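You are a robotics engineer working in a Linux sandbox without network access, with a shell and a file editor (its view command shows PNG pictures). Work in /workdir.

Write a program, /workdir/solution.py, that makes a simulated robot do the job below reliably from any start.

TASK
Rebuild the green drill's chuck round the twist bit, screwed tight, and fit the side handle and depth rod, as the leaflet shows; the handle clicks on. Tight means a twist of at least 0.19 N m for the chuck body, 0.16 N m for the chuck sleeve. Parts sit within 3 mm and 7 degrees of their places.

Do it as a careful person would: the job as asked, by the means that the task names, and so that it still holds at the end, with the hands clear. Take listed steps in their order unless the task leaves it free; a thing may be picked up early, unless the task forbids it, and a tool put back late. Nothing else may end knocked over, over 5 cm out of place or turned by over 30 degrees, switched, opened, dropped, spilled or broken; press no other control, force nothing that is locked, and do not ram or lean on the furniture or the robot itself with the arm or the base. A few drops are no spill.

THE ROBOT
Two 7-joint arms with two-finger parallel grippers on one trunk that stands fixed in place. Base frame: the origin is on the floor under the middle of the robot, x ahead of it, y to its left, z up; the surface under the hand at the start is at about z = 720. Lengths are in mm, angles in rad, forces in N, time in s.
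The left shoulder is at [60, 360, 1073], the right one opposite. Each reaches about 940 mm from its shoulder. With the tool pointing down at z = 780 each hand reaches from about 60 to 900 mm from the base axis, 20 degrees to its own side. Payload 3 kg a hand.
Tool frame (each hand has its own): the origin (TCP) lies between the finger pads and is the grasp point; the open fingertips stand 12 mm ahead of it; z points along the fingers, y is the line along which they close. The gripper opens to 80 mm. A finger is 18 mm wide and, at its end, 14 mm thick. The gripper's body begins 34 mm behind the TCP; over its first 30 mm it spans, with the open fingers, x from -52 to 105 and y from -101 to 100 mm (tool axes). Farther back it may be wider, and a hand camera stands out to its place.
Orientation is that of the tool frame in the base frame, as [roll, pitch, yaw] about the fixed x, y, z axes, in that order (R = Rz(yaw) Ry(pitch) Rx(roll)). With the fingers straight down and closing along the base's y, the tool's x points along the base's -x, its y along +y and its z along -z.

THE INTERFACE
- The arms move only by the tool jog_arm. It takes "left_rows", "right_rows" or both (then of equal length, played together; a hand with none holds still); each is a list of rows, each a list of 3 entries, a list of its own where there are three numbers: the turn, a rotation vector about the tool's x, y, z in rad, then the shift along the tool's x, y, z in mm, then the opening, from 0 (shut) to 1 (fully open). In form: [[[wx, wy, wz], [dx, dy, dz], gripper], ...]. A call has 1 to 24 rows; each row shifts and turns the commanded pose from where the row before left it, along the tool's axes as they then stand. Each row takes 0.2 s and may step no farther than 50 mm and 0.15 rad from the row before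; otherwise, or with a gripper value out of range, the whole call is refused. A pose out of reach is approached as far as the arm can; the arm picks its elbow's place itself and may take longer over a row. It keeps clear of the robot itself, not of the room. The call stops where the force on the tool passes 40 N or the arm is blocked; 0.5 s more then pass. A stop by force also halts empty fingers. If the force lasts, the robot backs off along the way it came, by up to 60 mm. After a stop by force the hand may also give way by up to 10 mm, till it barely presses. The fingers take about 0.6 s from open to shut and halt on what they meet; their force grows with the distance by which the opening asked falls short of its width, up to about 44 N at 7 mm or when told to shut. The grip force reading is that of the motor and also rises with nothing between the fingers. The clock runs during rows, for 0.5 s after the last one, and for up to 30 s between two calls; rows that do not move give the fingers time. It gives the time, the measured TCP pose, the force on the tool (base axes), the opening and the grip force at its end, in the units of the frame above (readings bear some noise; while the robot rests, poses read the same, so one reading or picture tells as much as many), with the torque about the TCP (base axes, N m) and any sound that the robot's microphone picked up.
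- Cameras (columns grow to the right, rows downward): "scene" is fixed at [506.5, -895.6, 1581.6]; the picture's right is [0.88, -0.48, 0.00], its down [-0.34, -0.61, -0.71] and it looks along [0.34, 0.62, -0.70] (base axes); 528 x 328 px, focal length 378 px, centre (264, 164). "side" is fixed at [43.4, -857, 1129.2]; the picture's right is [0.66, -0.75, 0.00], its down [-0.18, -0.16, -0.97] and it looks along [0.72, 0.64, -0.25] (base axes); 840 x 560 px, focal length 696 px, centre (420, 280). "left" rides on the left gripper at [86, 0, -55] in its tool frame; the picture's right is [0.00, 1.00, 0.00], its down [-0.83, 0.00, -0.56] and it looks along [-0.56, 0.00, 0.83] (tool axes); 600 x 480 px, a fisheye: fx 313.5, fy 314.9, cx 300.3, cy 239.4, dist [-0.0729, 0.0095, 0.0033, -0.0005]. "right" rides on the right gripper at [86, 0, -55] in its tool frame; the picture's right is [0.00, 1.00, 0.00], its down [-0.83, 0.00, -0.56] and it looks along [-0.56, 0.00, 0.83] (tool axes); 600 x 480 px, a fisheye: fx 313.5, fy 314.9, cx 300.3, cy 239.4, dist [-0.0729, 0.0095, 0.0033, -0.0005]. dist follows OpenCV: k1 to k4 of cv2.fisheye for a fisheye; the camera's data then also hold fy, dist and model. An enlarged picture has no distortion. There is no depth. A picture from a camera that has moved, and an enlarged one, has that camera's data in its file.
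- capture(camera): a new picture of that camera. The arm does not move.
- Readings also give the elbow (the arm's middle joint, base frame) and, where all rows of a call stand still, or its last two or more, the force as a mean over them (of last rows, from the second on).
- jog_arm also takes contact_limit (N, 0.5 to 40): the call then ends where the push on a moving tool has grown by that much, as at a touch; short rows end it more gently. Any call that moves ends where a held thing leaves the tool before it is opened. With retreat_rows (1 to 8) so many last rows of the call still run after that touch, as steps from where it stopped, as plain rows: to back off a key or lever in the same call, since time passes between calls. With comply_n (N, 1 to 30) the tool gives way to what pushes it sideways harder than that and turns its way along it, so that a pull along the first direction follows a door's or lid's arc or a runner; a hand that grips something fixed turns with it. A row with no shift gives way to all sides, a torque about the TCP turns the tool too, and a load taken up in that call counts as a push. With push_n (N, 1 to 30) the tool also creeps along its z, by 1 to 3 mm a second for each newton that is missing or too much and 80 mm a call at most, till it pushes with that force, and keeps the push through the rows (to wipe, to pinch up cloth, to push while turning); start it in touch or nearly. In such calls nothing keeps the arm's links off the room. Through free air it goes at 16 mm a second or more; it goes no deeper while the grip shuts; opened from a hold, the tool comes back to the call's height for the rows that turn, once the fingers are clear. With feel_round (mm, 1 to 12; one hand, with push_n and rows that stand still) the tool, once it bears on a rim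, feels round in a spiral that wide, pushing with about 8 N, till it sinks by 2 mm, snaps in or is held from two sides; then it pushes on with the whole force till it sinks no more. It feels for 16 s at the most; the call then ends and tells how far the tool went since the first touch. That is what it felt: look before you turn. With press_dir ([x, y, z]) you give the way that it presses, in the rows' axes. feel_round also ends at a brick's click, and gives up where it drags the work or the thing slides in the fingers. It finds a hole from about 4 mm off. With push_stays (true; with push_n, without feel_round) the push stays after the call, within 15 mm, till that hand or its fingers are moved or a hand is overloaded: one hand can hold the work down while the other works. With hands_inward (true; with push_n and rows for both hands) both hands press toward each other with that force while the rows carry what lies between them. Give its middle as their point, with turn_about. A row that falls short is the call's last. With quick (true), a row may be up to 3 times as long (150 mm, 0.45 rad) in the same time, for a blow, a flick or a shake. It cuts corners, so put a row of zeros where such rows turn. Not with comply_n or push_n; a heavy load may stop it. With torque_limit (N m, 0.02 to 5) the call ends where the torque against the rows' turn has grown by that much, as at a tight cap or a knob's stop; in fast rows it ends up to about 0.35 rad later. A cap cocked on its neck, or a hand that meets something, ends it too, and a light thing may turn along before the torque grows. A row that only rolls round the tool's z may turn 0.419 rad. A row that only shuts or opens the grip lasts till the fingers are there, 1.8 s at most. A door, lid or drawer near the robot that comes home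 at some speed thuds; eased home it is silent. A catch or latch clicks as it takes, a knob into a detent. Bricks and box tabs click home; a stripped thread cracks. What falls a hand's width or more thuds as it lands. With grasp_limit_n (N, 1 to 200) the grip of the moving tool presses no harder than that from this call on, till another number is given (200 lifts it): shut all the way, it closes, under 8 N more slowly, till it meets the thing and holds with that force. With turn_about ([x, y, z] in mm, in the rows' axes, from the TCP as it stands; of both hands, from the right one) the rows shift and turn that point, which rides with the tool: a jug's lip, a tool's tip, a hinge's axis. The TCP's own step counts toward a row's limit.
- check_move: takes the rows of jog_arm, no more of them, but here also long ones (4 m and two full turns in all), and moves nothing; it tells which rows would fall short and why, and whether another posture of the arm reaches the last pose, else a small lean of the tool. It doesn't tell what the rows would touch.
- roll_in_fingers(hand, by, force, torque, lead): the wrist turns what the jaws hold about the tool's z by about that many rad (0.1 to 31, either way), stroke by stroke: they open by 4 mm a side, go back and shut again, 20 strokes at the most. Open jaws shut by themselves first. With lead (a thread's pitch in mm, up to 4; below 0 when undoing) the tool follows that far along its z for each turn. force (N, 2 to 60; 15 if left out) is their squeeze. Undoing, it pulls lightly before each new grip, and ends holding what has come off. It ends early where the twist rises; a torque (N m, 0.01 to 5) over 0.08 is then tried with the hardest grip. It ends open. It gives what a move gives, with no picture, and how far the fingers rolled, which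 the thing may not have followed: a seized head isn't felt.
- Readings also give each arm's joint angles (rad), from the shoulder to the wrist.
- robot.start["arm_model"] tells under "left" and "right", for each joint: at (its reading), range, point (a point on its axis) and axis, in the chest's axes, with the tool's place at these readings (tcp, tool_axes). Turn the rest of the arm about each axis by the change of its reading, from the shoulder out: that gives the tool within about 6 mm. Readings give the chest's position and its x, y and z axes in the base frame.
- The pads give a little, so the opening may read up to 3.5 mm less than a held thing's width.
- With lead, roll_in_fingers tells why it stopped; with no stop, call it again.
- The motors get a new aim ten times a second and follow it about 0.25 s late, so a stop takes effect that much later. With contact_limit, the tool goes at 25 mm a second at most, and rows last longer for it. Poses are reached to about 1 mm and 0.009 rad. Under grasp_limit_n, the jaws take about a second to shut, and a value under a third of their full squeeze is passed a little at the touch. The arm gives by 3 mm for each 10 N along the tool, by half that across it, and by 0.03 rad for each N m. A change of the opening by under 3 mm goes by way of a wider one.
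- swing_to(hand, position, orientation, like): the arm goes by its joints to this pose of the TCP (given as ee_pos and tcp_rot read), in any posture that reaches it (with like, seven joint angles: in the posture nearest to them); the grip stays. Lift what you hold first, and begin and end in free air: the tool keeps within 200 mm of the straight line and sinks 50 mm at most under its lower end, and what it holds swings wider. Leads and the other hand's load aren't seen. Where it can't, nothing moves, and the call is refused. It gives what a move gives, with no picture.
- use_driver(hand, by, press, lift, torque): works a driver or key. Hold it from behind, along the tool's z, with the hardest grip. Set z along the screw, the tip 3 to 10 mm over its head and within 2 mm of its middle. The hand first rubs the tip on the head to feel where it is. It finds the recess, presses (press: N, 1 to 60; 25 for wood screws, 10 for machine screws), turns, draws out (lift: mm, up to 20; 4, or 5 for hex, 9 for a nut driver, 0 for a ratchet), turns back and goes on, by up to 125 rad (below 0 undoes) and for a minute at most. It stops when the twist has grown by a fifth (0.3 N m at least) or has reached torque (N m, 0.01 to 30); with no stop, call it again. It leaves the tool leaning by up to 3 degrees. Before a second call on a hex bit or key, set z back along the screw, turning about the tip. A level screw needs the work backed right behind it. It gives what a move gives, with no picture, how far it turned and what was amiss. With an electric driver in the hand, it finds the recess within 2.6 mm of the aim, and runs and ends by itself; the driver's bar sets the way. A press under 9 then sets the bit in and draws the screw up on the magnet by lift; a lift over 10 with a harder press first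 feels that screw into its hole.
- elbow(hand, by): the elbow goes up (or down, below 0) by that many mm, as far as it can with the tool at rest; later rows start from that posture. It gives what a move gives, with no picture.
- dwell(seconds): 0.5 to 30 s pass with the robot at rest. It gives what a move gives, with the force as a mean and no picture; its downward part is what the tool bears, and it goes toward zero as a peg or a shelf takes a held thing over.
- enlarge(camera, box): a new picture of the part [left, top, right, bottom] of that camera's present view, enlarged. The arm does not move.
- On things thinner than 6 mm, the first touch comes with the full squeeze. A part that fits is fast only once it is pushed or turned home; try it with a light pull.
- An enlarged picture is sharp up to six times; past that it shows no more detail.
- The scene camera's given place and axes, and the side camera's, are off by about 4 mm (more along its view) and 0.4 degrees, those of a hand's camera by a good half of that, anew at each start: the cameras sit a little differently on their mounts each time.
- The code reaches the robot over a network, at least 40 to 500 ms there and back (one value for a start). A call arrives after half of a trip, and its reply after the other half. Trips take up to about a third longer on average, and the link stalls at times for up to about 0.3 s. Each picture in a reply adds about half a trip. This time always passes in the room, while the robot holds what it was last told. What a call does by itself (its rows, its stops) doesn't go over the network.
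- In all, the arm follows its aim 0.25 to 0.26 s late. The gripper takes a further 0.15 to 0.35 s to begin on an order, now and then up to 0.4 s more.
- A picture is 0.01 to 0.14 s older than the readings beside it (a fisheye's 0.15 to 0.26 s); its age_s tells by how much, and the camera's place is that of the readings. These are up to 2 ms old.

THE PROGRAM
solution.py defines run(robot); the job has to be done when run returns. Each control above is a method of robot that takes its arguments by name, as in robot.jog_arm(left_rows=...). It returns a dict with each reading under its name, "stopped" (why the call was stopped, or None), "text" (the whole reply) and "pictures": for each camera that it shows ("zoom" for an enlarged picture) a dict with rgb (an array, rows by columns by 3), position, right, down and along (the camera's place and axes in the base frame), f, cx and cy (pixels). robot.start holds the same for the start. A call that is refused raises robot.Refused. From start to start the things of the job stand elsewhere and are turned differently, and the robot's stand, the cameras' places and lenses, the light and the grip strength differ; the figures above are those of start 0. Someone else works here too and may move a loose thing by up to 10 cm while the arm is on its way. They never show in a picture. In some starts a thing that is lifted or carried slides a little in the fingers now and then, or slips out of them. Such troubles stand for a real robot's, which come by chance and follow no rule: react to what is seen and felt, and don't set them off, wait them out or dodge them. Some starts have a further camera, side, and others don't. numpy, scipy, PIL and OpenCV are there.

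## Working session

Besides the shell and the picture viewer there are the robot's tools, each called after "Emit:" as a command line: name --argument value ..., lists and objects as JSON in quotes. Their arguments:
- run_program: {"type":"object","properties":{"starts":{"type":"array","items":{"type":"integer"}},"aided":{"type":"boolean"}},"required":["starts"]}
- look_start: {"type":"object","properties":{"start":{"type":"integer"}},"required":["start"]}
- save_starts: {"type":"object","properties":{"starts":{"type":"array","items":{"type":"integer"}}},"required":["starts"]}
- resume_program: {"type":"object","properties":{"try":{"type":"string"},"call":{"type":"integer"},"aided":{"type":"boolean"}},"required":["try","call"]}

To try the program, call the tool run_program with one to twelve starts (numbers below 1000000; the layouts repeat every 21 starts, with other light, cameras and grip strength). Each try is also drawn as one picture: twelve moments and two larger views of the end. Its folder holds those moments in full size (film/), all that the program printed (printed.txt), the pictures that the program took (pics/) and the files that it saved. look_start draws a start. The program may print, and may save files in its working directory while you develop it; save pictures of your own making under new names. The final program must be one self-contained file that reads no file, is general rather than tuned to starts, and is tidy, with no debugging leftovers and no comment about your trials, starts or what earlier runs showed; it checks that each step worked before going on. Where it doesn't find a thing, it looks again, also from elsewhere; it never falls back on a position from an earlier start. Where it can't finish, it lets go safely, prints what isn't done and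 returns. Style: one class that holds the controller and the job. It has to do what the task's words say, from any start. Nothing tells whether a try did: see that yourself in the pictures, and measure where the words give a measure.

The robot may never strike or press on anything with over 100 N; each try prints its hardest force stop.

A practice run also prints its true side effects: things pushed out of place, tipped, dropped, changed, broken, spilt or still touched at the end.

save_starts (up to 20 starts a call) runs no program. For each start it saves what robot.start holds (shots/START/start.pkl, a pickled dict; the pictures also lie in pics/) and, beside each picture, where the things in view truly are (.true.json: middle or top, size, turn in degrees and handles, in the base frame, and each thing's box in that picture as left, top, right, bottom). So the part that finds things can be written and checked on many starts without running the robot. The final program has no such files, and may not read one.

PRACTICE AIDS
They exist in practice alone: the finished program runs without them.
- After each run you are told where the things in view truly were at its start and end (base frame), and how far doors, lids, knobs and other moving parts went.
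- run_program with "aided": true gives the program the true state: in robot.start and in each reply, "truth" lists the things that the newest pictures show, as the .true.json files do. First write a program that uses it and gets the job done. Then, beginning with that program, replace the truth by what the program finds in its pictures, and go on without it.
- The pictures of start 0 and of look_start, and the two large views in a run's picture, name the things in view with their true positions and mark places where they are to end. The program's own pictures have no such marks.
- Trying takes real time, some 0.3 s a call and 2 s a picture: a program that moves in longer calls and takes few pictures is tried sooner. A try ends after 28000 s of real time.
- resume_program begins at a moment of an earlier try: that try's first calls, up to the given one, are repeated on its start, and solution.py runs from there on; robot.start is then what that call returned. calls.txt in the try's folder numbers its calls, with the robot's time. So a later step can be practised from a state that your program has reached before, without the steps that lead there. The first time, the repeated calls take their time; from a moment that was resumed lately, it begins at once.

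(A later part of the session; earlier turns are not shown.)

```bash
cd /workdir && ls && wc a.py b.py main.py && head -c 29000 a.py
```

```text
__pycache__
a.py
b.py
ba1.py
base.py
build.sh
core.py
dev.py
e1.py
e2.py
ed.py
ef.py
exp.py
f1.py
f2.py
f3.py
g1.py
g2.py
g3.py
g4.py
i0.py
i1.py
i2.py
i3.py
i4.py
i5.py
i6.py
i7.py
i8.py
ik.py
j1.py
j2.py
job.py
l1.py
lib.py
main.py
mont.py
old
p1.py
p2.py
p3.py
p4.py
pics
pl.sh
q4.py
r1.py
runs
s1.py
s2.py
s3.py
shots
solution.py
start0
steps.py
t1.py
t2.py
t3.py
tmp
tr.py
v1.py
   686   4829  34426 a.py
   775   5113  42490 b.py
  1461   9942  76916 main.py
  2922  19884 153832 total
"""Rebuilds the drill's chuck round the twist bit and fits the side handle and the depth rod.

Lengths are in mm and angles in rad. A pose is a 4 x 4 matrix; a hold is the pose of a part in the
tool's frame. Things are found as patches in the hand cameras' pictures and measured by fitting
their edges. A part that no hand can take straight to its place is set down and gripped anew.
"""
from functools import partial
from itertools import islice, product
from types import SimpleNamespace as Record

import cv2
import numpy as np
from scipy.sparse.csgraph import shortest_path
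from scipy.spatial import ConvexHull, cKDTree
from scipy.spatial.transform import Rotation as Rot

DEG = np.pi / 180
UP = np.array([0.0, 0.0, 1.0])
DOWN = np.diag([-1.0, 1.0, -1.0])
SIDE = {'right': 1, 'left': -1}
TABLE = 720.0
PAD = 3.8                   # the pads' middle along the tool's z
LEAST_ROOM = 3.0            # what the hand keeps from things that it is not to touch


# ---------------------------------------------------------------- poses

def pose(p=(0, 0, 0), turn=(0, 0, 0)):
    T = np.eye(4)
    T[:3, :3] = turn if np.ndim(turn) == 2 else Rot.from_rotvec(turn).as_matrix()
    T[:3, 3] = p
    return T


def upright(p=(0, 0, 0), yaw=0.0):
    return pose(p, yaw * UP)


def inv(T):
    return np.linalg.inv(T)


def apply(T, X):
    return np.asarray(X, float) @ T[:3, :3].T + T[:3, 3]


def shifted(T, by):
    return pose(by) @ T


def raised(T, by):
    return shifted(T, by * UP)


def turned(T, centre, turn):
    return pose(centre, turn) @ shifted(T, -np.asarray(centre))


def yaw_of(T):
    return np.arctan2(T[1, 0], T[0, 0])


def wrap(a, period=2 * np.pi):
    return (a + period / 2) % period - period / 2


def gap(A, B):
    """The distance and the angle between two poses."""
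    return np.linalg.norm(A[:3, 3] - B[:3, 3]), Rot.from_matrix(A[:3, :3].T @ B[:3, :3]).magnitude()


def swing(a, b):
    """The shortest turn from the direction a to the direction b, as a rotation vector."""
    axis = np.cross(a, b)
    size = np.linalg.norm(axis)
    return (axis / size if size > 1e-9 else np.array([0.0, 1.0, 0.0])) * np.arctan2(size, np.dot(a, b))


def tool_at(p, yaw=0.0, lean=0.0, back=PAD):
    """A tool pose with p between the pads. The camera sits opposite to yaw; the fingers lean toward yaw."""
    R = Rot.from_euler('ZY', [yaw, -lean]).as_matrix() @ DOWN
    return pose(np.asarray(p, float) - back * R[:, 2], R)


def wrist_yaw(hand, T):
    """The yaw of one or more tool poses, within that wrist's range."""
    middle = SIDE[hand] * 62 * DEG
    return middle + wrap(np.arctan2(-T[..., 1, 0] - T[..., 0, 1], T[..., 1, 1] - T[..., 0, 0]) - middle)


def split(hand, T):
    """A tool pose as position, lean (a rotation vector) and yaw."""
    return np.r_[T[:3, 3], swing(-UP, T[:3, 2]), wrist_yaw(hand, T)]


def line(hand, A, B, step, turn, eased=False):
    """The poses after A on the straight way to B; if eased, they close up toward both ends."""
    a = split(hand, A)
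    d = split(hand, B) - a
    n = max(np.linalg.norm(d[:3]) / step, (np.linalg.norm(d[3:6]) + abs(d[6])) / turn, 0.1)
    n = int(np.ceil(1.5 * n + 1 if eased else n))
    s = np.arange(1, n + 1) / n
    s = s * s * (3 - 2 * s) if eased else s
    return [pose(v[:3], v[3:6]) @ upright(yaw=v[6]) @ pose(turn=DOWN) for v in a + np.outer(s, d)]


# ---------------------------------------------------------------- shapes
# A shape has convex solids, whose outline is seen, and marks: edges on its faces. An edge is
# sampled as rows of point, direction and the normal of its face.

def lathe(*profile, at=(0, 0)):
    a = np.arange(48) * np.pi / 24
    return np.vstack([np.c_[at[0] + r * np.cos(a), at[1] + r * np.sin(a), np.full(48, z)] for r, z in profile])


def mirrored(*corners):
    return np.array([(x, s * y, z) for x, y, z in corners for s in (-1, 1)], float)


def block(lo, hi):
    return np.array(list(product(*zip(lo, hi))), float)


def circle(r, z, n, at=(0, 0), flank=False, normal=UP):
    a = (np.arange(n) + 0.5) * 2 * np.pi / n
    out = np.c_[np.cos(a), np.sin(a), np.zeros(n)]
    return np.c_[r * out + (*at, z), np.cross(UP, out), out if flank else np.tile(normal, (n, 1))]


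def segment(a, b, n, normal=UP):
    a, b = np.array(a, float), np.array(b, float)
    along = np.linspace(0.15, 0.85, n)[:, None]
    return np.c_[a + along * (b - a), np.tile(np.r_[(b - a) / np.linalg.norm(b - a), normal], (n, 1))]


def polygon(corners, n, normal=UP):
    return np.vstack([segment(a, b, n, normal) for a, b in zip(corners, np.roll(corners, -1, 0))])


def rectangle(lo, hi, z, n, flank=False):
    E = polygon([(lo[0], lo[1], z), (hi[0], lo[1], z), (hi[0], hi[1], z), (lo[0], hi[1], z)], n)
    return np.c_[E[:, :6], np.cross(E[:, 3:6], UP)] if flank else E


def creases(solid, step):
    hull, found = ConvexHull(solid), []
    for i, k in np.ndindex(hull.neighbors.shape):
        a, b = solid[np.delete(hull.simplices[i], k)]
        n, m = hull.equations[[i, hull.neighbors[i, k]], :3]
        if i < hull.neighbors[i, k] and n @ m < 0.98 and np.linalg.norm(a - b) > 2.5:
            found.append(segment(a, b, int(np.linalg.norm(a - b) / step), n + m))
    return np.vstack(found)


def shape(solids=(), marks=(), step=1.5, floor=-np.inf):
    """step: the spacing of the outline's samples; floor: the height under which it is hidden."""
    marks = np.vstack(marks) if len(marks) else np.zeros((0, 9))
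    points = np.vstack([*solids, marks[:, :3]])
    return Record(solids=list(solids), marks=marks, step=step, floor=floor, points=points,
                  middle=(points.min(0) + points.max(0)) / 2, size=np.ptp(points, axis=0).max(),
                  long_axis=np.ptp(points, axis=0).argmax())


def sunk(form, depth):
    """A shape that stands that deep in a hole."""
    return shape(form.solids, step=form.step, floor=depth + 1) if depth else form


def finger_edges(width, side):
    ends = np.array([[(7.91, 9.6, 10.22), (8.49, 9.41, -4.6)], [(9.04, 8.1, -4.82), (-8.88, 8.1, -4.87)],
                     [(8.51, 0, -4.6), (8.49, 9.41, -4.6)], [(-8.46, -0.11, -4.88), (-8.88, 8.1, -4.87)],
                     [(5.85, -0.21, 12.33), (8.34, 14.18, 10.8)], [(8.34, 14.18, 10.8), (8.21, 14.45, -5.25)]])
    return np.vstack([segment(a, b, 14, (1, 0, 0)) for a, b in (ends + (0, width / 2, 0)) * (1, side, 1)])


def finger_solids(width):
    """The fingers and the near part of the gripper's body, as the hand's camera sees them."""
    w = width / 2
    tip = block((-9.3, w - 0.5, -5.5), (9.3, w + 15, 12.8))
    shank = np.vstack([block((-9.5, w + 7.5, -5), (9.5, w + 17, -5)), block((-12, w + 15, -36), (12, w + 32, -22))])
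    return [s * (1, side, 1) for s in (tip, shank) for side in (-1, 1)] + [block((-25, -60, -60), (25, 60, -34))]


def hand_boxes(width):
    """Boxes round the two fingertips, the fingers, the gripper's body, its camera and the wrist, in the tool's frame."""
    w = width / 2
    finger = np.array([[(-8.5, w, -5), (8.5, w + 14.5, 12.3)], [(-9.5, w + 8, -13), (9.5, w + 21, -5)],
                       [(-10, w + 10, -34), (10, w + 27, -13)]])
    rest = [[(-25, -103, -112), (25, 103, -34)], [(-15, 40, -130), (15, 103, -112)], [(-52, -22, -90), (-25, 22, -46)],
            [(72, -16, -90), (96, 16, -49.5)], [(96, -16, -90), (111, 16, -64)], [(25, -10, -108), (74, 10, -70)],
            [(0, -70, -152), (55, -20, -108)], [(25, -92, -152), (80, -45, -108)], [(-47, -24, -280), (47, 24, -108)],
            [(-24, -47, -280), (24, 47, -108)], [(-37, -37, -280), (37, 37, -108)]]
    return np.array([np.sort(box * (1, side, 1), 0) for box in finger for side in (-1, 1)] + rest)


# The drill's frame lies on top of its collar, with x along the pistol grip.
NOSE_HEIGHT = 220.0
LANE, TABLE_EDGE = -125.0, -250.0       # along the drill's y: the open strip in front of it, and where the table ends
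NOSE = shape(marks=[circle(4.9, 16.9, 24), circle(8.9, 3.85, 30, flank=True), circle(8.9, 0, 24, flank=True),
                    circle(19.55, 0, 60, flank=True), circle(21.4, -1.8, 60, flank=True),
                    circle(21.4, -21.9, 60, flank=True), circle(26.9, -21.9, 50, flank=True)])
PLATE = block((-71, -58, -220), (188, 73, -204))
PLATE_SCREWS = [(175, -45), (-56, -45), (175, 59), (-56, 59)]
DRILL = shape(marks=[np.delete(rectangle(PLATE[0], PLATE[-1], -204, 24), np.s_[48:72], 0), NOSE.marks[::3],
                     *[circle(5, -203, 10, at) for at in PLATE_SCREWS[:3]]])
DRILL_BULK = [lathe((9, 0), (5, 17)), lathe((27, -22), (21.4, 0)),
              lathe((28, -22), (38, -60), (42, -85), (42, -204)), block((30, -24, -204), (160, 24, -135)),
              block((-44, 33, -204), (44, 57, -58)), block((65, 20, -204), (180, 72, -160))]

# The leaflet's frame lies in the middle of its lower edge, with y toward its back.
PAGE = np.array([(-210, 0, 0), (210, 0, 0), (210, 134, 265), (-210, 134, 265)], float)
LEAFLET = shape(marks=[polygon(PAGE, 30, (0, -0.89, 0.45))])
LEAFLET_BULK = np.vstack([PAGE, PAGE[:2] + (0, 193, 0)])

# Each part's frame lies in the middle of its foot (the handle's: under its ring, x toward the lug).
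RING_TOP, LUG = 18.3, 39.8
HANDLE = shape(
    [lathe((28.85, 0), (28.85, RING_TOP)), block((27, -7.4, 0), (47.5, 7.4, RING_TOP)),
     block((-46, -9, 0), (-27, 9, RING_TOP)),
     lathe((10, 42), (14.9, 48), (14.9, 134), (12, 138))[:, ::-1] * (-1, 1, 1) + (0, 0, 15)],
    [circle(21.65, RING_TOP, 60), circle(3.3, RING_TOP, 16, (LUG, 0)),
     circle(21.65, 0, 60, normal=-UP), circle(3.3, 0, 16, (LUG, 0), normal=-UP)], step=3)

BODY_TOP, SLOT, SLOT_DEPTH = 33.0, 9.15, 15.0
SLOTS = [rectangle((4.86, -3.3), (13.44, 3.3), BODY_TOP, 7) @ np.kron(np.eye(3), upright(yaw=k * 120 * DEG)[:3, :3])
         for k in range(3)]
FACE = shape(marks=[circle(3.3, BODY_TOP, 20), circle(14.3, BODY_TOP, 36), *SLOTS])
BODY = shape([lathe((18.4, 0), (19.4, 1), (19.4, 8)), lathe((15.2, 8), (15.2, 32), (14.3, BODY_TOP))],
             [FACE.marks[:56]], step=2)

SLEEVE = shape([lathe((20.5, 0), (21.3, 1.5), (21.3, 21), (14.06, 36))],
               [circle(10.67, 36, 40), circle(14.06, 36, 40)], step=2)

JAW = shape([mirrored((3, 2, 0), (-3, 2, 0), (4, 3, 1.2), (-4, 3, 1.2), (4, 3, 16), (-4, 3, 16)),
             mirrored((4, 3, 16), (4, 3, 18.3), (-3.6, 3, 16), (-6, 0.8, 16), (-0.6, 3, 30.7), (-3.6, 3, 30.7),
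                      (-6, 0.8, 30.7), (-1.25, 2.3, 32), (-2.5, 2.3, 32), (-4.9, 0.6, 32))], step=0.6)
CREASED_JAW = shape(JAW.solids, [creases(solid, 0.9) for solid in JAW.solids], JAW.step)

FLUTED = 0.1                # the least flicker of brightness along the bit's flutes
BIT = shape([lathe((2.6, 0), (2.87, 0.5), (2.87, 91), (0.3, 93))], step=1.2)
ROD = shape([lathe((2.6, 0), (2.96, 0.5), (2.96, 124.5), (2.6, 125)), lathe((7.5, 30), (7.5, 42))], step=1.2)

# The rack's frame lies in the middle of its top, with x along the rows of holes.
RACK_HEIGHT = 34.0
RACK_BULK = block((-85, -45, -RACK_HEIGHT), (85, 45, 0))
HOLES = [(-50, -25, -9), (0, -25, -9), (50, -25, -9), (0, 25, -28), (60, 25, -29)]
RACK_SCREWS = [(75, 0), (-75, 0)]
BURR = lathe((3, 0), (3, 32), at=(-60, 25))
RACK = shape([solid + hole for form, hole in zip((JAW, JAW, JAW, BIT, ROD), HOLES) for solid in form.solids],
             [rectangle(RACK_BULK[0], RACK_BULK[-1], 0, 24), rectangle(RACK_BULK[0], RACK_BULK[-1], -RACK_HEIGHT, 20, True),
              *[circle(4.5, 1, 10, at) for at in RACK_SCREWS]], step=4, floor=1)


def edges(form, eye, hiders=()):
    """The edges of a shape that are seen from eye: rows of point and direction."""
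    look = form.middle - eye
    look /= np.linalg.norm(look)
    right = np.cross(look, (0.31, 0.52, 0.79))
    right /= np.linalg.norm(right)
    plane = np.c_[right, np.cross(look, right)]

    def flat(X):
        return (X - eye) @ plane / np.maximum((X - eye) @ look, 1)[:, None]

    def outside(E, hull):
        return (flat(E[:, :3]) @ hull.equations[:, :2].T + hull.equations[:, 2]).max(1) > 1e-3

    hulls = [ConvexHull(flat(s)) for s in form.solids]
    found = [form.marks[((eye - form.marks[:, :3]) * form.marks[:, 6:]).sum(1) > 0, :6]]
    for solid, hull in zip(form.solids, hulls):
        corner = solid[hull.vertices]
        side = np.roll(corner, -1, 0) - corner
        length = np.linalg.norm(side, axis=1)
        s = np.arange(form.step / 2, length.sum(), form.step)
        i = np.searchsorted(np.cumsum(length), s)
        along = side[i] / length[i, None]
        E = np.c_[corner[i] + along * (s - np.cumsum(length)[i] + length[i])[:, None], along]
        for other in hulls:
            if other is not hull:
                E = E[outside(E, other)]
        found.append(E[E[:, 2] > form.floor])
    E = np.vstack(found)
    for solid in hiders:
        E = E[outside(E, ConvexHull(flat(solid)))]
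    return E


# ---------------------------------------------------------------- fitting shapes to pictures

def view_of(picture, camera, hiders=()):
    """A picture with its lens, its camera's pose and the solids that may hide a part of it."""
    return Record(log=cv2.GaussianBlur(np.log(picture['rgb'].astype(np.float32) + 12), (0, 0), 1), camera=camera,
                  f=(picture['f'], picture.get('fy') or picture['f']), dist=picture.get('dist'),
                  centre=(picture['cx'], picture['cy']), hiders=list(hiders), maps={})


def pixels(view, x, y, z):
    """The column and the row of points that are given in the camera's frame."""
    scale = 1 / np.maximum(z, 1)
    if view.dist is not None:
        r = np.hypot(x, y) * scale + 1e-9
        scale = scale * np.arctan(r) * np.polyval([*view.dist[::-1], 1], np.arctan(r) ** 2) / r
    return x * scale * view.f[0] + view.centre[0], y * scale * view.f[1] + view.centre[1]


def project(view, X):
    return np.stack(pixels(view, *np.moveaxis(apply(inv(view.camera), X), -1, 0)), -1)


def seen_edges(view, form, T):
    hiders = [apply(inv(T), s) for s in view.hiders]
    return edges(form, apply(inv(T), view.camera[:3, 3]), hiders)


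def in_picture(view, E, T):
    """Where edges lie in a picture, their normals, and which of them are inside it."""
    uv = project(view, apply(T, E[:, :3]))
    along = project(view, apply(T, E[:, :3] + 0.05 * E[:, 3:])) - uv
    along /= np.linalg.norm(along, axis=1, keepdims=True) + 1e-12
    inside = ((uv > 4) & (uv < np.array(view.log.shape[1::-1]) - 4)).all(1)
    return uv, along[:, ::-1] * (1, -1), inside


def scale_at(view, form, T):
    return view.f[0] / np.linalg.norm(apply(T, form.middle) - view.camera[:3, 3])


def nearest_edges(view, uv, normal, reach):
    """The offset along each normal to the best edge within reach pixels, and that edge's strength."""
    s = np.arange(-int(reach) - 2, int(reach) + 3.0)
    across = np.linspace(-3, 3, 5)[:, None] * (normal[:, None, None, ::-1] * (1, -1))
    at = (uv[:, None, None] + s[:, None, None] * normal[:, None, None] + across - 0.5).astype(np.float32)
    at = at.reshape(len(uv), -1, 2)
    colour = cv2.remap(view.log, at[..., 0], at[..., 1], cv2.INTER_LINEAR, borderMode=cv2.BORDER_REPLICATE)
    colour = colour.reshape(len(uv), len(s), 5, 3).mean(2)
    slope = np.linalg.norm(colour[:, 2:] - colour[:, :-2], axis=2)
    before, here, after = slope[:, :-2], slope[:, 1:-1], slope[:, 2:]
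    merit = ((here >= before) & (here >= after)) * np.minimum(here, 0.25) * np.exp(-1.4 * (s[2:-2] / reach) ** 2)
    best = np.arange(len(uv)), merit.argmax(1)
    a, b, c = before[best], here[best], after[best]
    offset = s[2:-2][best[1]] + np.clip(0.5 * (a - c) / (a - 2 * b + c - 1e-9), -0.5, 0.5)
    return offset, (merit[best] > 0) * np.clip((b - 0.02) / 0.06, 0, 1)


def fit(views, form, T, spread, about=None, reaches=(1.2, 0.8, 0.5, 0.3, 0.2)):
    """Refines the pose T of a shape. spread: how far it may be off (shift, turn) in the frame about.

    Returns the pose and the share of the shape's edges that the pictures bear out."""
    about = upright(apply(T, form.middle)) if about is None else about
    spread = np.asarray(spread, float)

    def placed(x):
        return about @ pose(*(x * spread).reshape(2, 3)) @ inv(about) @ T

    x, share = np.zeros(6), 0.0
    for reach in reaches:
        found = []
        for view in views:
            E = seen_edges(view, form, placed(x))
            uv, normal, inside = in_picture(view, E, placed(x))
            if inside.sum() >= 8:
                E, uv, normal = E[inside], uv[inside], normal[inside]
                far = max(3.0, reach * scale_at(view, form, T))
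                slope = [((project(view, apply(placed(x + 1e-3 * e), E[:, :3])) - uv) * normal).sum(1) for e in np.eye(6)]
                found.append((1e3 * np.transpose(slope), *nearest_edges(view, uv, normal, far), np.full(len(E), far)))
        if not found:
            return T, 0.0
        J, miss, weight, size = map(np.concatenate, zip(*found))
        step = np.zeros(6)
        for _ in range(12):
            w = 0.3 * weight / (1 + (4 * (miss - J @ step) / size) ** 2) ** 1.5
            step = np.linalg.solve(J.T @ (J * w[:, None]) + np.eye(6), J.T @ (w * miss) - x)
        x = x + step
        share = np.mean(np.minimum(2 * weight, 1) * (abs(miss - J @ step) < 0.6 * size))
    return placed(x), share


def edge_maps(view, blur):
    """How clear an edge each pixel of a blurred picture shows, for each of 12 directions; the rim reads 0."""
    if blur not in view.maps:
        soft = cv2.GaussianBlur(view.log, (0, 0), blur) * blur
        x, y = cv2.Sobel(soft, -1, 1, 0), cv2.Sobel(soft, -1, 0, 1)
        products = np.stack([np.einsum('uvc,uvc->uv', *pair) for pair in ((x, x), (x, y), (y, y))])
        products[:, [0, -1]] = products[:, :, [0, -1]] = 0
        c, s = np.cos(np.arange(12) * np.pi / 12), np.sin(np.arange(12) * np.pi / 12)
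        view.maps[blur] = np.tanh(abs(np.tensordot(np.float32(np.c_[c * c, 2 * c * s, s * s]), products, 1)) ** 0.5)
    return view.maps[blur]


def matches(views, form, starts, grain, *spans):
    """Each start pose, shifted by up to each span either way to where its edges match best; the best first."""
    shifts = np.zeros((1, 3))
    for span in np.array(spans, float):
        n = int(np.ceil(np.linalg.norm(span) / grain))
        shifts = (shifts[:, None] + np.linspace(-1, 1, 2 * n + 1)[:, None] * span).reshape(-1, 3)
    merit = np.zeros((len(starts), len(shifts)))
    for view in views:
        maps = edge_maps(view, max(1, round(0.6 * grain * scale_at(view, form, starts[0]))))
        moves = np.float32(shifts @ view.camera[:3, :3]).T[..., None]
        for i, T in enumerate(starts):
            E = seen_edges(view, form, T)
            E = E[in_picture(view, E, T)[2]]
            if len(E) < 8:
                continue
            E = E[::1 + len(E) // 150]
            direction = np.round(np.arctan2(*in_picture(view, E, T)[1].T[::-1]) * 12 / np.pi).astype(int) % 12
            u, v = pixels(view, *(np.float32(apply(inv(view.camera) @ T, E[:, :3])).T[:, None] + moves))
            merit[i] += maps.take(np.ravel_multi_index((direction, v.astype(int), u.astype(int)), maps.shape, 'clip')).mean(1)
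    return [shifted(starts[i], shifts[merit[i].argmax()]) for i in np.argsort(-merit.max(1))]


def search(*arguments):
    return matches(*arguments)[0]


def yawed(form, T, degrees):
    """The pose T turned about the upright through the shape's middle by each of the angles."""
    return [turned(T, apply(T, form.middle), a * DEG * UP) for a in degrees]


def search_level(views, form, T, grain, span, yaws=(0,)):
    """Searches round the pose T in its level plane."""
    return search(views, form, yawed(form, T, yaws), grain, (span, 0, 0), (0, span, 0))


# ---------------------------------------------------------------- finding things on the table

CELL = 2.0
CHART = np.stack(np.meshgrid(np.arange(500, 1000, CELL), np.arange(-680, 540, CELL), [0.0], indexing='ij'), -1)[:, :, 0]


def chart(view, z, bulk=()):
    """A wide view redrawn on the heights z, as the colour's departure from the wood's; nan where hidden."""
    free = np.zeros(view.log.shape[:2], np.uint8)
    cv2.circle(free, tuple(int(c) for c in view.centre), int(0.98 * view.f[0]), 1, -1)
    free[int(0.85 * len(free)):] = 0
    for solid in (*view.hiders, *bulk):
        cv2.fillConvexPoly(free, cv2.convexHull(project(view, solid).astype(np.int32)), 0)
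    uv = (project(view, CHART + np.multiply.outer(z, UP)) - 0.5).astype(np.float32)
    colour = cv2.remap(view.log, uv, None, cv2.INTER_LINEAR)
    colour[cv2.remap(free, uv, None, cv2.INTER_NEAREST) == 0] = np.nan
    return colour - np.nanmedian(colour[20:170], (0, 1))


def strongest(views, z, tint, size):
    """The place on the level z that is most strongly tinted over about size mm."""
    level = sum(np.clip(np.nan_to_num(chart(view, z) @ tint), 0, 0.5) for view in views)
    level = cv2.GaussianBlur(level, (0, 0), size / CELL)
    return CHART[np.unravel_index(level.argmax(), level.shape)] + z * UP


def unlike_wood(colour, shade=0.0):
    """How surely a colour, given as its departure from the wood's, is that of steel or black plastic."""
    grey = colour[..., 2] - colour[..., 0]
    return np.clip(np.maximum((grey - 0.05) / 0.1, (3 * grey - colour.mean(-1) - shade - 0.25) / 0.4), 0, 1)


def patches(view, form, starts, bulk, ground):
    """Poses in which a part would cover a dark or grey patch of a wide view, with their scores.

    ground: for each cell of the chart, how far over the table a part would lie there; nan where it can't."""
    found, charts = [], {}
    for T in starts:
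        middle = apply(T, form.middle)
        z = round(middle[2])
        if z not in charts:
            colour = chart(view, z + np.nan_to_num(ground), bulk)
            colour[np.isnan(ground)] = np.nan
            shade = cv2.medianBlur(np.clip(128 - 100 * np.nan_to_num(colour.mean(2)), 0, 255).astype(np.uint8), 61)
            charts[z] = np.nan_to_num(unlike_wood(colour, (shade - 128.0) / 100), nan=0.2).astype(np.float32)
        half = int(np.linalg.norm(np.ptp(form.points, axis=0)) / 2 / CELL) + 10
        stamp = np.zeros((2 * half + 1,) * 2, np.uint8)
        for solid in form.solids:
            corners = np.round((apply(T, solid) - middle)[:, 1::-1] / CELL + half).astype(np.int32)
            cv2.fillConvexPoly(stamp, cv2.convexHull(corners), 1)
        away = cv2.distanceTransform(1 - stamp, cv2.DIST_L2, 3) * CELL
        border = (away > 3 + 0.15 * (z - TABLE)) & (away < 12 + 0.3 * (z - TABLE))
        score = cv2.filter2D(charts[z], -1, stamp / stamp.sum() - border / border.sum()) * ~np.isnan(ground)
        for i, k in np.argwhere((score > 0.25) & (score == cv2.dilate(score, np.ones((15, 15))))):
            found.append((score[i, k], shifted(T, CHART[i, k] - middle * (1, 1, 0) + ground[i, k] * UP)))
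    return found


def colours(views, X):
    """The departure from each view's usual colour at the points X."""
    return np.array([cv2.remap(view.log, np.float32(project(view, X)[None] - 0.5), None, cv2.INTER_LINEAR,
                               borderMode=cv2.BORDER_REPLICATE)[0] - np.median(view.log[::8, ::8], (0, 1)) for view in views])


def recognise(views, part, guess, propped):
    """The pose in which near views show a part that lies about like the guess, or None.

    It lies in one of its ways to rest or, if propped, with an end on something."""
    form = CREASED_JAW if part.form is JAW else part.form
    ground, tilt = apply(guess, form.points)[:, 2].min(), 0.15 * propped
    rests = [resting(form, rest[2, :3] + slope * rest[0, :3])
             for rest in part.rests for slope in ((-0.36, -0.18, 0.18, 0.36) if propped else [0])]
    for notches, grain, span in ((1, 2, 16), (1 / 3, 0.6, 2.4))[:2 - propped]:
        place = (*apply(guess, form.middle)[:2], ground - TABLE)
        starts = [P for rest in rests for P in yawed(form, shifted(rest, place), headings(part, rest, notches))
                  if form.size < 60 or abs(np.cross(P[:3, form.long_axis], guess[:3, form.long_axis])[2]) < 0.05 * span ** 0.6]
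        found = matches(views, form, starts, grain, (span, 0, 0), (0, span, 0))
        guess = found[0]
    spread, reaches = (2, 2, 0.3 + 20 * tilt, tilt, tilt, 0.1), (5, 3.5, 2) * propped + (1.2, 0.8, 0.5, 0.3, 0.3)
    P, share = max((fit(views, form, P, spread, reaches=reaches) for P in found[:1 + 3 * propped]), key=lambda entry: entry[1])
    P = P if propped else raised(P, (guess - P)[2, 3])
    on_wood = ground < TABLE + 2 * RACK_HEIGHT
    if share < 0.45 + tilt or on_wood and unlike_wood(colours(views, apply(P, part.skin))).mean() < 0.5:
        return None
    if form is BIT:
        foot, tip = (colours(views, apply(P, np.outer(np.arange(z, z + 26, 0.5), UP))).mean(2).std(1).mean() for z in (4, 63))
        print('rough',foot,tip)
        return None if max(foot, tip) < FLUTED else P @ pose((0, 0, BIT.size), (np.pi, 0, 0)) if foot > tip else P
    return P


# ---------------------------------------------------------------- reach and room

def postures(model, chest, hand, poses):
    """For each tool pose: how far the joints stay from their ends (-1: out of reach), and their places."""
    poses = np.array(poses)
    lo, hi = np.array(model['range']).T + [[0.06], [-0.06]]
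    lo[3], lo[2], hi[2] = 0.47, -0.7, 0.7
    out = poses[:, :2, 3] - model['point'][0][:2]
    q = np.tile([0, 0.7, 0, 1.5, 0, 0.5, 0], (len(poses), 1))
    q[:, 0] = SIDE[hand] * np.arctan2(out[:, 1], out[:, 0])
    q[:, 6] = q[:, 0] - SIDE[hand] * wrist_yaw(hand, poses)
    for _ in range(30):
        q = np.clip(q, lo, hi)
        R, p, axes, points = np.tile(np.eye(3), (len(q), 1, 1)), np.tile(chest, (len(q), 1)), [], []
        for i, (axis, point) in enumerate(zip(np.array(model['axis']), np.array(model['point']))):
            axes.append(R @ axis)
            points.append(R @ point + p)
            R = R @ Rot.from_rotvec(np.outer(q[:, i] - model['at'][i], axis)).as_matrix()
            p = points[-1] - R @ point
        tcp, axes, points = R @ model['tcp'] + p, np.stack(axes, 1), np.stack(points, 1)
        turn = poses[:, :3, :3] @ np.array(model['tool_axes']) @ R.transpose(0, 2, 1)
        miss = np.c_[(poses[:, :3, 3] - tcp) / 300, Rot.from_matrix(turn).as_rotvec()][..., None]
        reached = np.linalg.norm(miss[..., 0], axis=1) < 0.004
        if reached.all():
            break
        J = np.concatenate([np.cross(axes, tcp[:, None] - points) / 300, axes], 2)
        pull = (J @ miss)[..., 0]
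        J = J * ~((q <= lo) & (pull < 0) | (q >= hi) & (pull > 0))[..., None]
        step = (J @ np.linalg.solve(J.transpose(0, 2, 1) @ J + 1e-3 * np.eye(6), miss))[..., 0]
        q = q + step / np.maximum(1, abs(step).max(1, keepdims=True) / 0.3)
    spare = np.maximum(np.minimum(q - lo, hi - q)[:, [3, 5, 6]].min(1), 0)
    return np.where(reached, spare, -1.0), points


def skin(solids, step):
    """Points on the surface of convex solids, about step apart."""
    found = []
    for solid in solids:
        for a, b, c in solid[ConvexHull(solid).simplices]:
            n = int(np.linalg.norm([b - a, c - a], axis=1).max() / step) + 2
            s, t = np.array(np.triu_indices(n + 1)) / n
            found.append(a + np.outer(s, b - a) + np.outer(1 - t, c - a))
    X = np.vstack(found)
    return X[np.unique(np.round(X / step), axis=0, return_index=True)[1]]


def distance(T, boxes, points):
    """The least distance, up to 25 mm, from boxes that ride at T to the points."""
    X = apply(inv(T), points)
    X = X[((X > boxes.min((0, 1)) - 25) & (X < boxes.max((0, 1)) + 25)).all(1), None]
    return np.sqrt((np.maximum(np.maximum(boxes[:, 0] - X, X - boxes[:, 1]), 0) ** 2).sum(2).min(initial=625))


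def lowest(T, boxes):
    """The height of the lowest corner of boxes that ride at T."""
    return T[2, 3] + (boxes * T[2, :3]).min(1).sum(1).min()


def room(T, boxes, points):
    """The room that boxes have at T among the points and over the table, which they may come nearer to."""
    return min(distance(T, boxes, points), LEAST_ROOM + (lowest(T, boxes) - TABLE) / 2.5)


def cheapest_route(nodes, length, cost):
    """The cheapest chain from the first node to the second. A leg is costed only once it looks worth it."""
    weight = np.array([[length(a, b) for b in nodes] for a in nodes])
    costed = set()
    while True:
        total, before = shortest_path(weight, indices=1, return_predecessors=True)
        if np.isinf(total[0]):
            return None
        chain = [0]
        while chain[-1] != 1:
            chain.append(before[chain[-1]])
        legs = set(zip(chain, chain[1:])) - costed
        if not legs:
            return [nodes[i] for i in chain[1:]]
        for i, k in legs:
            weight[i, k] = weight[k, i] = weight[i, k] + cost(nodes[i], nodes[k])
            costed |= {(i, k), (k, i)}


# ---------------------------------------------------------------- the parts

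def grips(point, width, leans=(0,), yaws=(0, 180), back=PAD, final=False, rest=pose()):
    """Ways to 
```

```bash
cd /workdir && tail -c +29001 a.py
```

```text
grip a part from above when it lies as in rest. With a final one it can be put in its place."""
    return [Record(pose=inv(rest) @ tool_at(apply(rest, point), yaw * DEG, lean * DEG, back), width=width, final=final,
                   rough=False) for yaw in yaws for lean in leans]


def resting(form, up):
    """The pose of a part on the table with its direction up upward, its length along x and its middle over the origin."""
    T = pose(turn=swing(np.array(up) / np.linalg.norm(up), UP))
    T = upright(yaw=-np.arctan2(*T[1::-1, form.long_axis].round(6))) @ T
    return shifted(T, (*-apply(T, form.middle)[:2], TABLE - apply(T, form.points)[:, 2].min()))


def headings(part, P, notches=1.0):
    """The angles in degrees, so many notches apart, by which a part at the pose P can be turned to look different."""
    return [0] if part.round and abs(P[2, 2]) > 0.9 else np.arange(0, 360, notches * part.notch)


def tips_at(p, yaw, lean):
    """A tool pose with the fingertips' lowest edge just over the point p."""
    T = tool_at((0, 0, 0), yaw * DEG, lean * DEG)
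    return shifted(T, p + 0.3 * UP - apply(T, (8.5 * np.sign(lean), 0, 12.3)))


def low_grips(rest, point, width, final=False):
    """Grips on a thin part that lies in the pose rest: the fingertips reach the table beside the point."""
    poses = [inv(rest) @ tips_at((*apply(rest, point)[:2], TABLE), yaw, lean)
             for yaw in (0, 180) for lean in (-52, -30, 0, 30)]
    return [Record(pose=T, width=width, final=final and T[2, 2] < 0.1, rough=False) for T in poses]


def by_pads_only(choice, points):
    """The grips with which only the pads touch a part."""
    return [grip for grip in choice if distance(grip.pose, hand_boxes(grip.width)[2:], points) > 2]


def rough_grips(part):
    """Grips from all sides on a part as it lies. It may turn between the fingers as they shut."""
    X, found = apply(part.pose, part.skin), []
    foot = X[:, 2].min() + 1.2 * (X[:, 2].min() > TABLE + 2 * RACK_HEIGHT)
    along = np.eye(3)[part.form.long_axis] * part.form.size
    for share, yaw, lean in product((0, -0.3, 0.3), range(0, 360, 20), (-50, -25, 0, 30)):
        point = apply(part.pose, part.form.middle + share * along)
        T = max(tips_at((*point[:2], foot), yaw, lean), tool_at(point, yaw * DEG, lean * DEG), key=lambda T: T[2, 3])
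        between = apply(inv(T), X)
        width = 2 * abs(between[abs(between[:, 0]) < 14, 1]).max()
        if width < 66 and not (share and part.round and part.form.size < 60):
            found.append(Record(pose=inv(part.pose) @ T, width=width, final=False, rough=True))
    return by_pads_only(found, part.skin)


def new_part(name, form, choice, rests, round_part=True):
    """A part's pose is None while it is held or lost; depth is how far it must rise to come out of a hole."""
    points = skin(form.solids, 4)
    return Record(name=name, form=form, skin=points, boxes=np.array([(s.min(0), s.max(0)) for s in form.solids]),
                  grips=by_pads_only(choice, points), rests=rests, round=round_part, notch=24 if form.size < 60 else 6,
                  spins=[upright(yaw=a * DEG) for a in (range(0, 360, 10) if round_part else [0])],
                  pose=None, depth=0.0, hole=None, seat=None, last_seen=None)


def new_parts():
    """The handle, the chuck body, the three jaws, the bit, the sleeve and the rod."""
    handle_rests = [resting(HANDLE, up) for up in (UP, (0, 0.26, -1), (0, -0.26, -1), (1, 0, 0))]
    handle = grips((0, 0, 12.5), 57.5, yaws=(180, 160, 200), final=True)
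    handle += grips((0, 0, 13), 57.5, (-25, 25), final=True) + grips((0, 0, 12.5), 57.5, yaws=(130, 230, 50, -50))
    handle += grips((-62, 0, 16), 30, (-29, 0, 19)) + grips((-118, 0, 16), 30, (-45, 0, 30))
    for rest in handle_rests[1:3]:
        handle += grips((-75, 0, 15), 30, (-28, 0, 18), rest=rest)
    body_rests = [resting(BODY, up) for up in (UP, (1, 0, -0.175), -UP)]
    body = grips((0, 0, 23.5), 30.5, (0, 48), [0], final=True)
    body += grips((0, 0, 23.5), 30.5, (-45, -25, 25, -100, 100, -70, 70), [0]) + grips((0, 0, 5), 38.8, (130, 180, -130), [0])
    sleeve_rests = [resting(SLEEVE, up) for up in (UP, (1, 0, 0), -UP)]
    sleeve = grips((0, 0, 15), 42.5, [-52], [0], 6, True) + grips((0, 0, 16), 42.5, [38], [0], 6)
    sleeve += grips((0, 0, 14), 42.5, (-30, 0, 30, -90, 90, 130, 180, -130), [0])
    jaw_rests = [resting(JAW, up) for up in (UP, (0, 1, 0), (0, -1, 0), (-1, 0, 0), (1, 0, 0.135))]
    jaw = grips((3, 0, 21.5), 6, final=True) + grips((4.5, 0, 22.5), 6, (-15, -8, 8, 15), final=True)
    jaw += grips((-0.9, 0, 21), 9.8, (-12, 0, 12), (90, 270))
    for rest, width in zip(jaw_rests[1:], (9.8, 9.8, 6, 6)):
        jaw += low_grips(rest, (-0.9, 0, 16.5), width)
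    bit_rest, rod_rest = resting(BIT, (1, 0, 0)), resting(ROD, (1, 0, 0.055))
    bit = grips((0, 0, 72), 6, (35, 42, 50), [0], final=True) + low_grips(bit_rest, (0, 0, 66), 6, final=True)
    rod = grips((0, 0, 114), 6, (38, 45, 52), [0], final=True) + low_grips(rod_rest, (0, 0, 106), 6, final=True)
    return [new_part('side handle', HANDLE, handle, handle_rests, False), new_part('chuck body', BODY, body, body_rests),
            *[new_part('chuck jaw', JAW, jaw, jaw_rests, False) for _ in range(3)],
            new_part('twist bit', BIT, bit, [bit_rest]), new_part('chuck sleeve', SLEEVE, sleeve, sleeve_rests),
            new_part('depth rod', ROD, rod, [rod_rest])]
```

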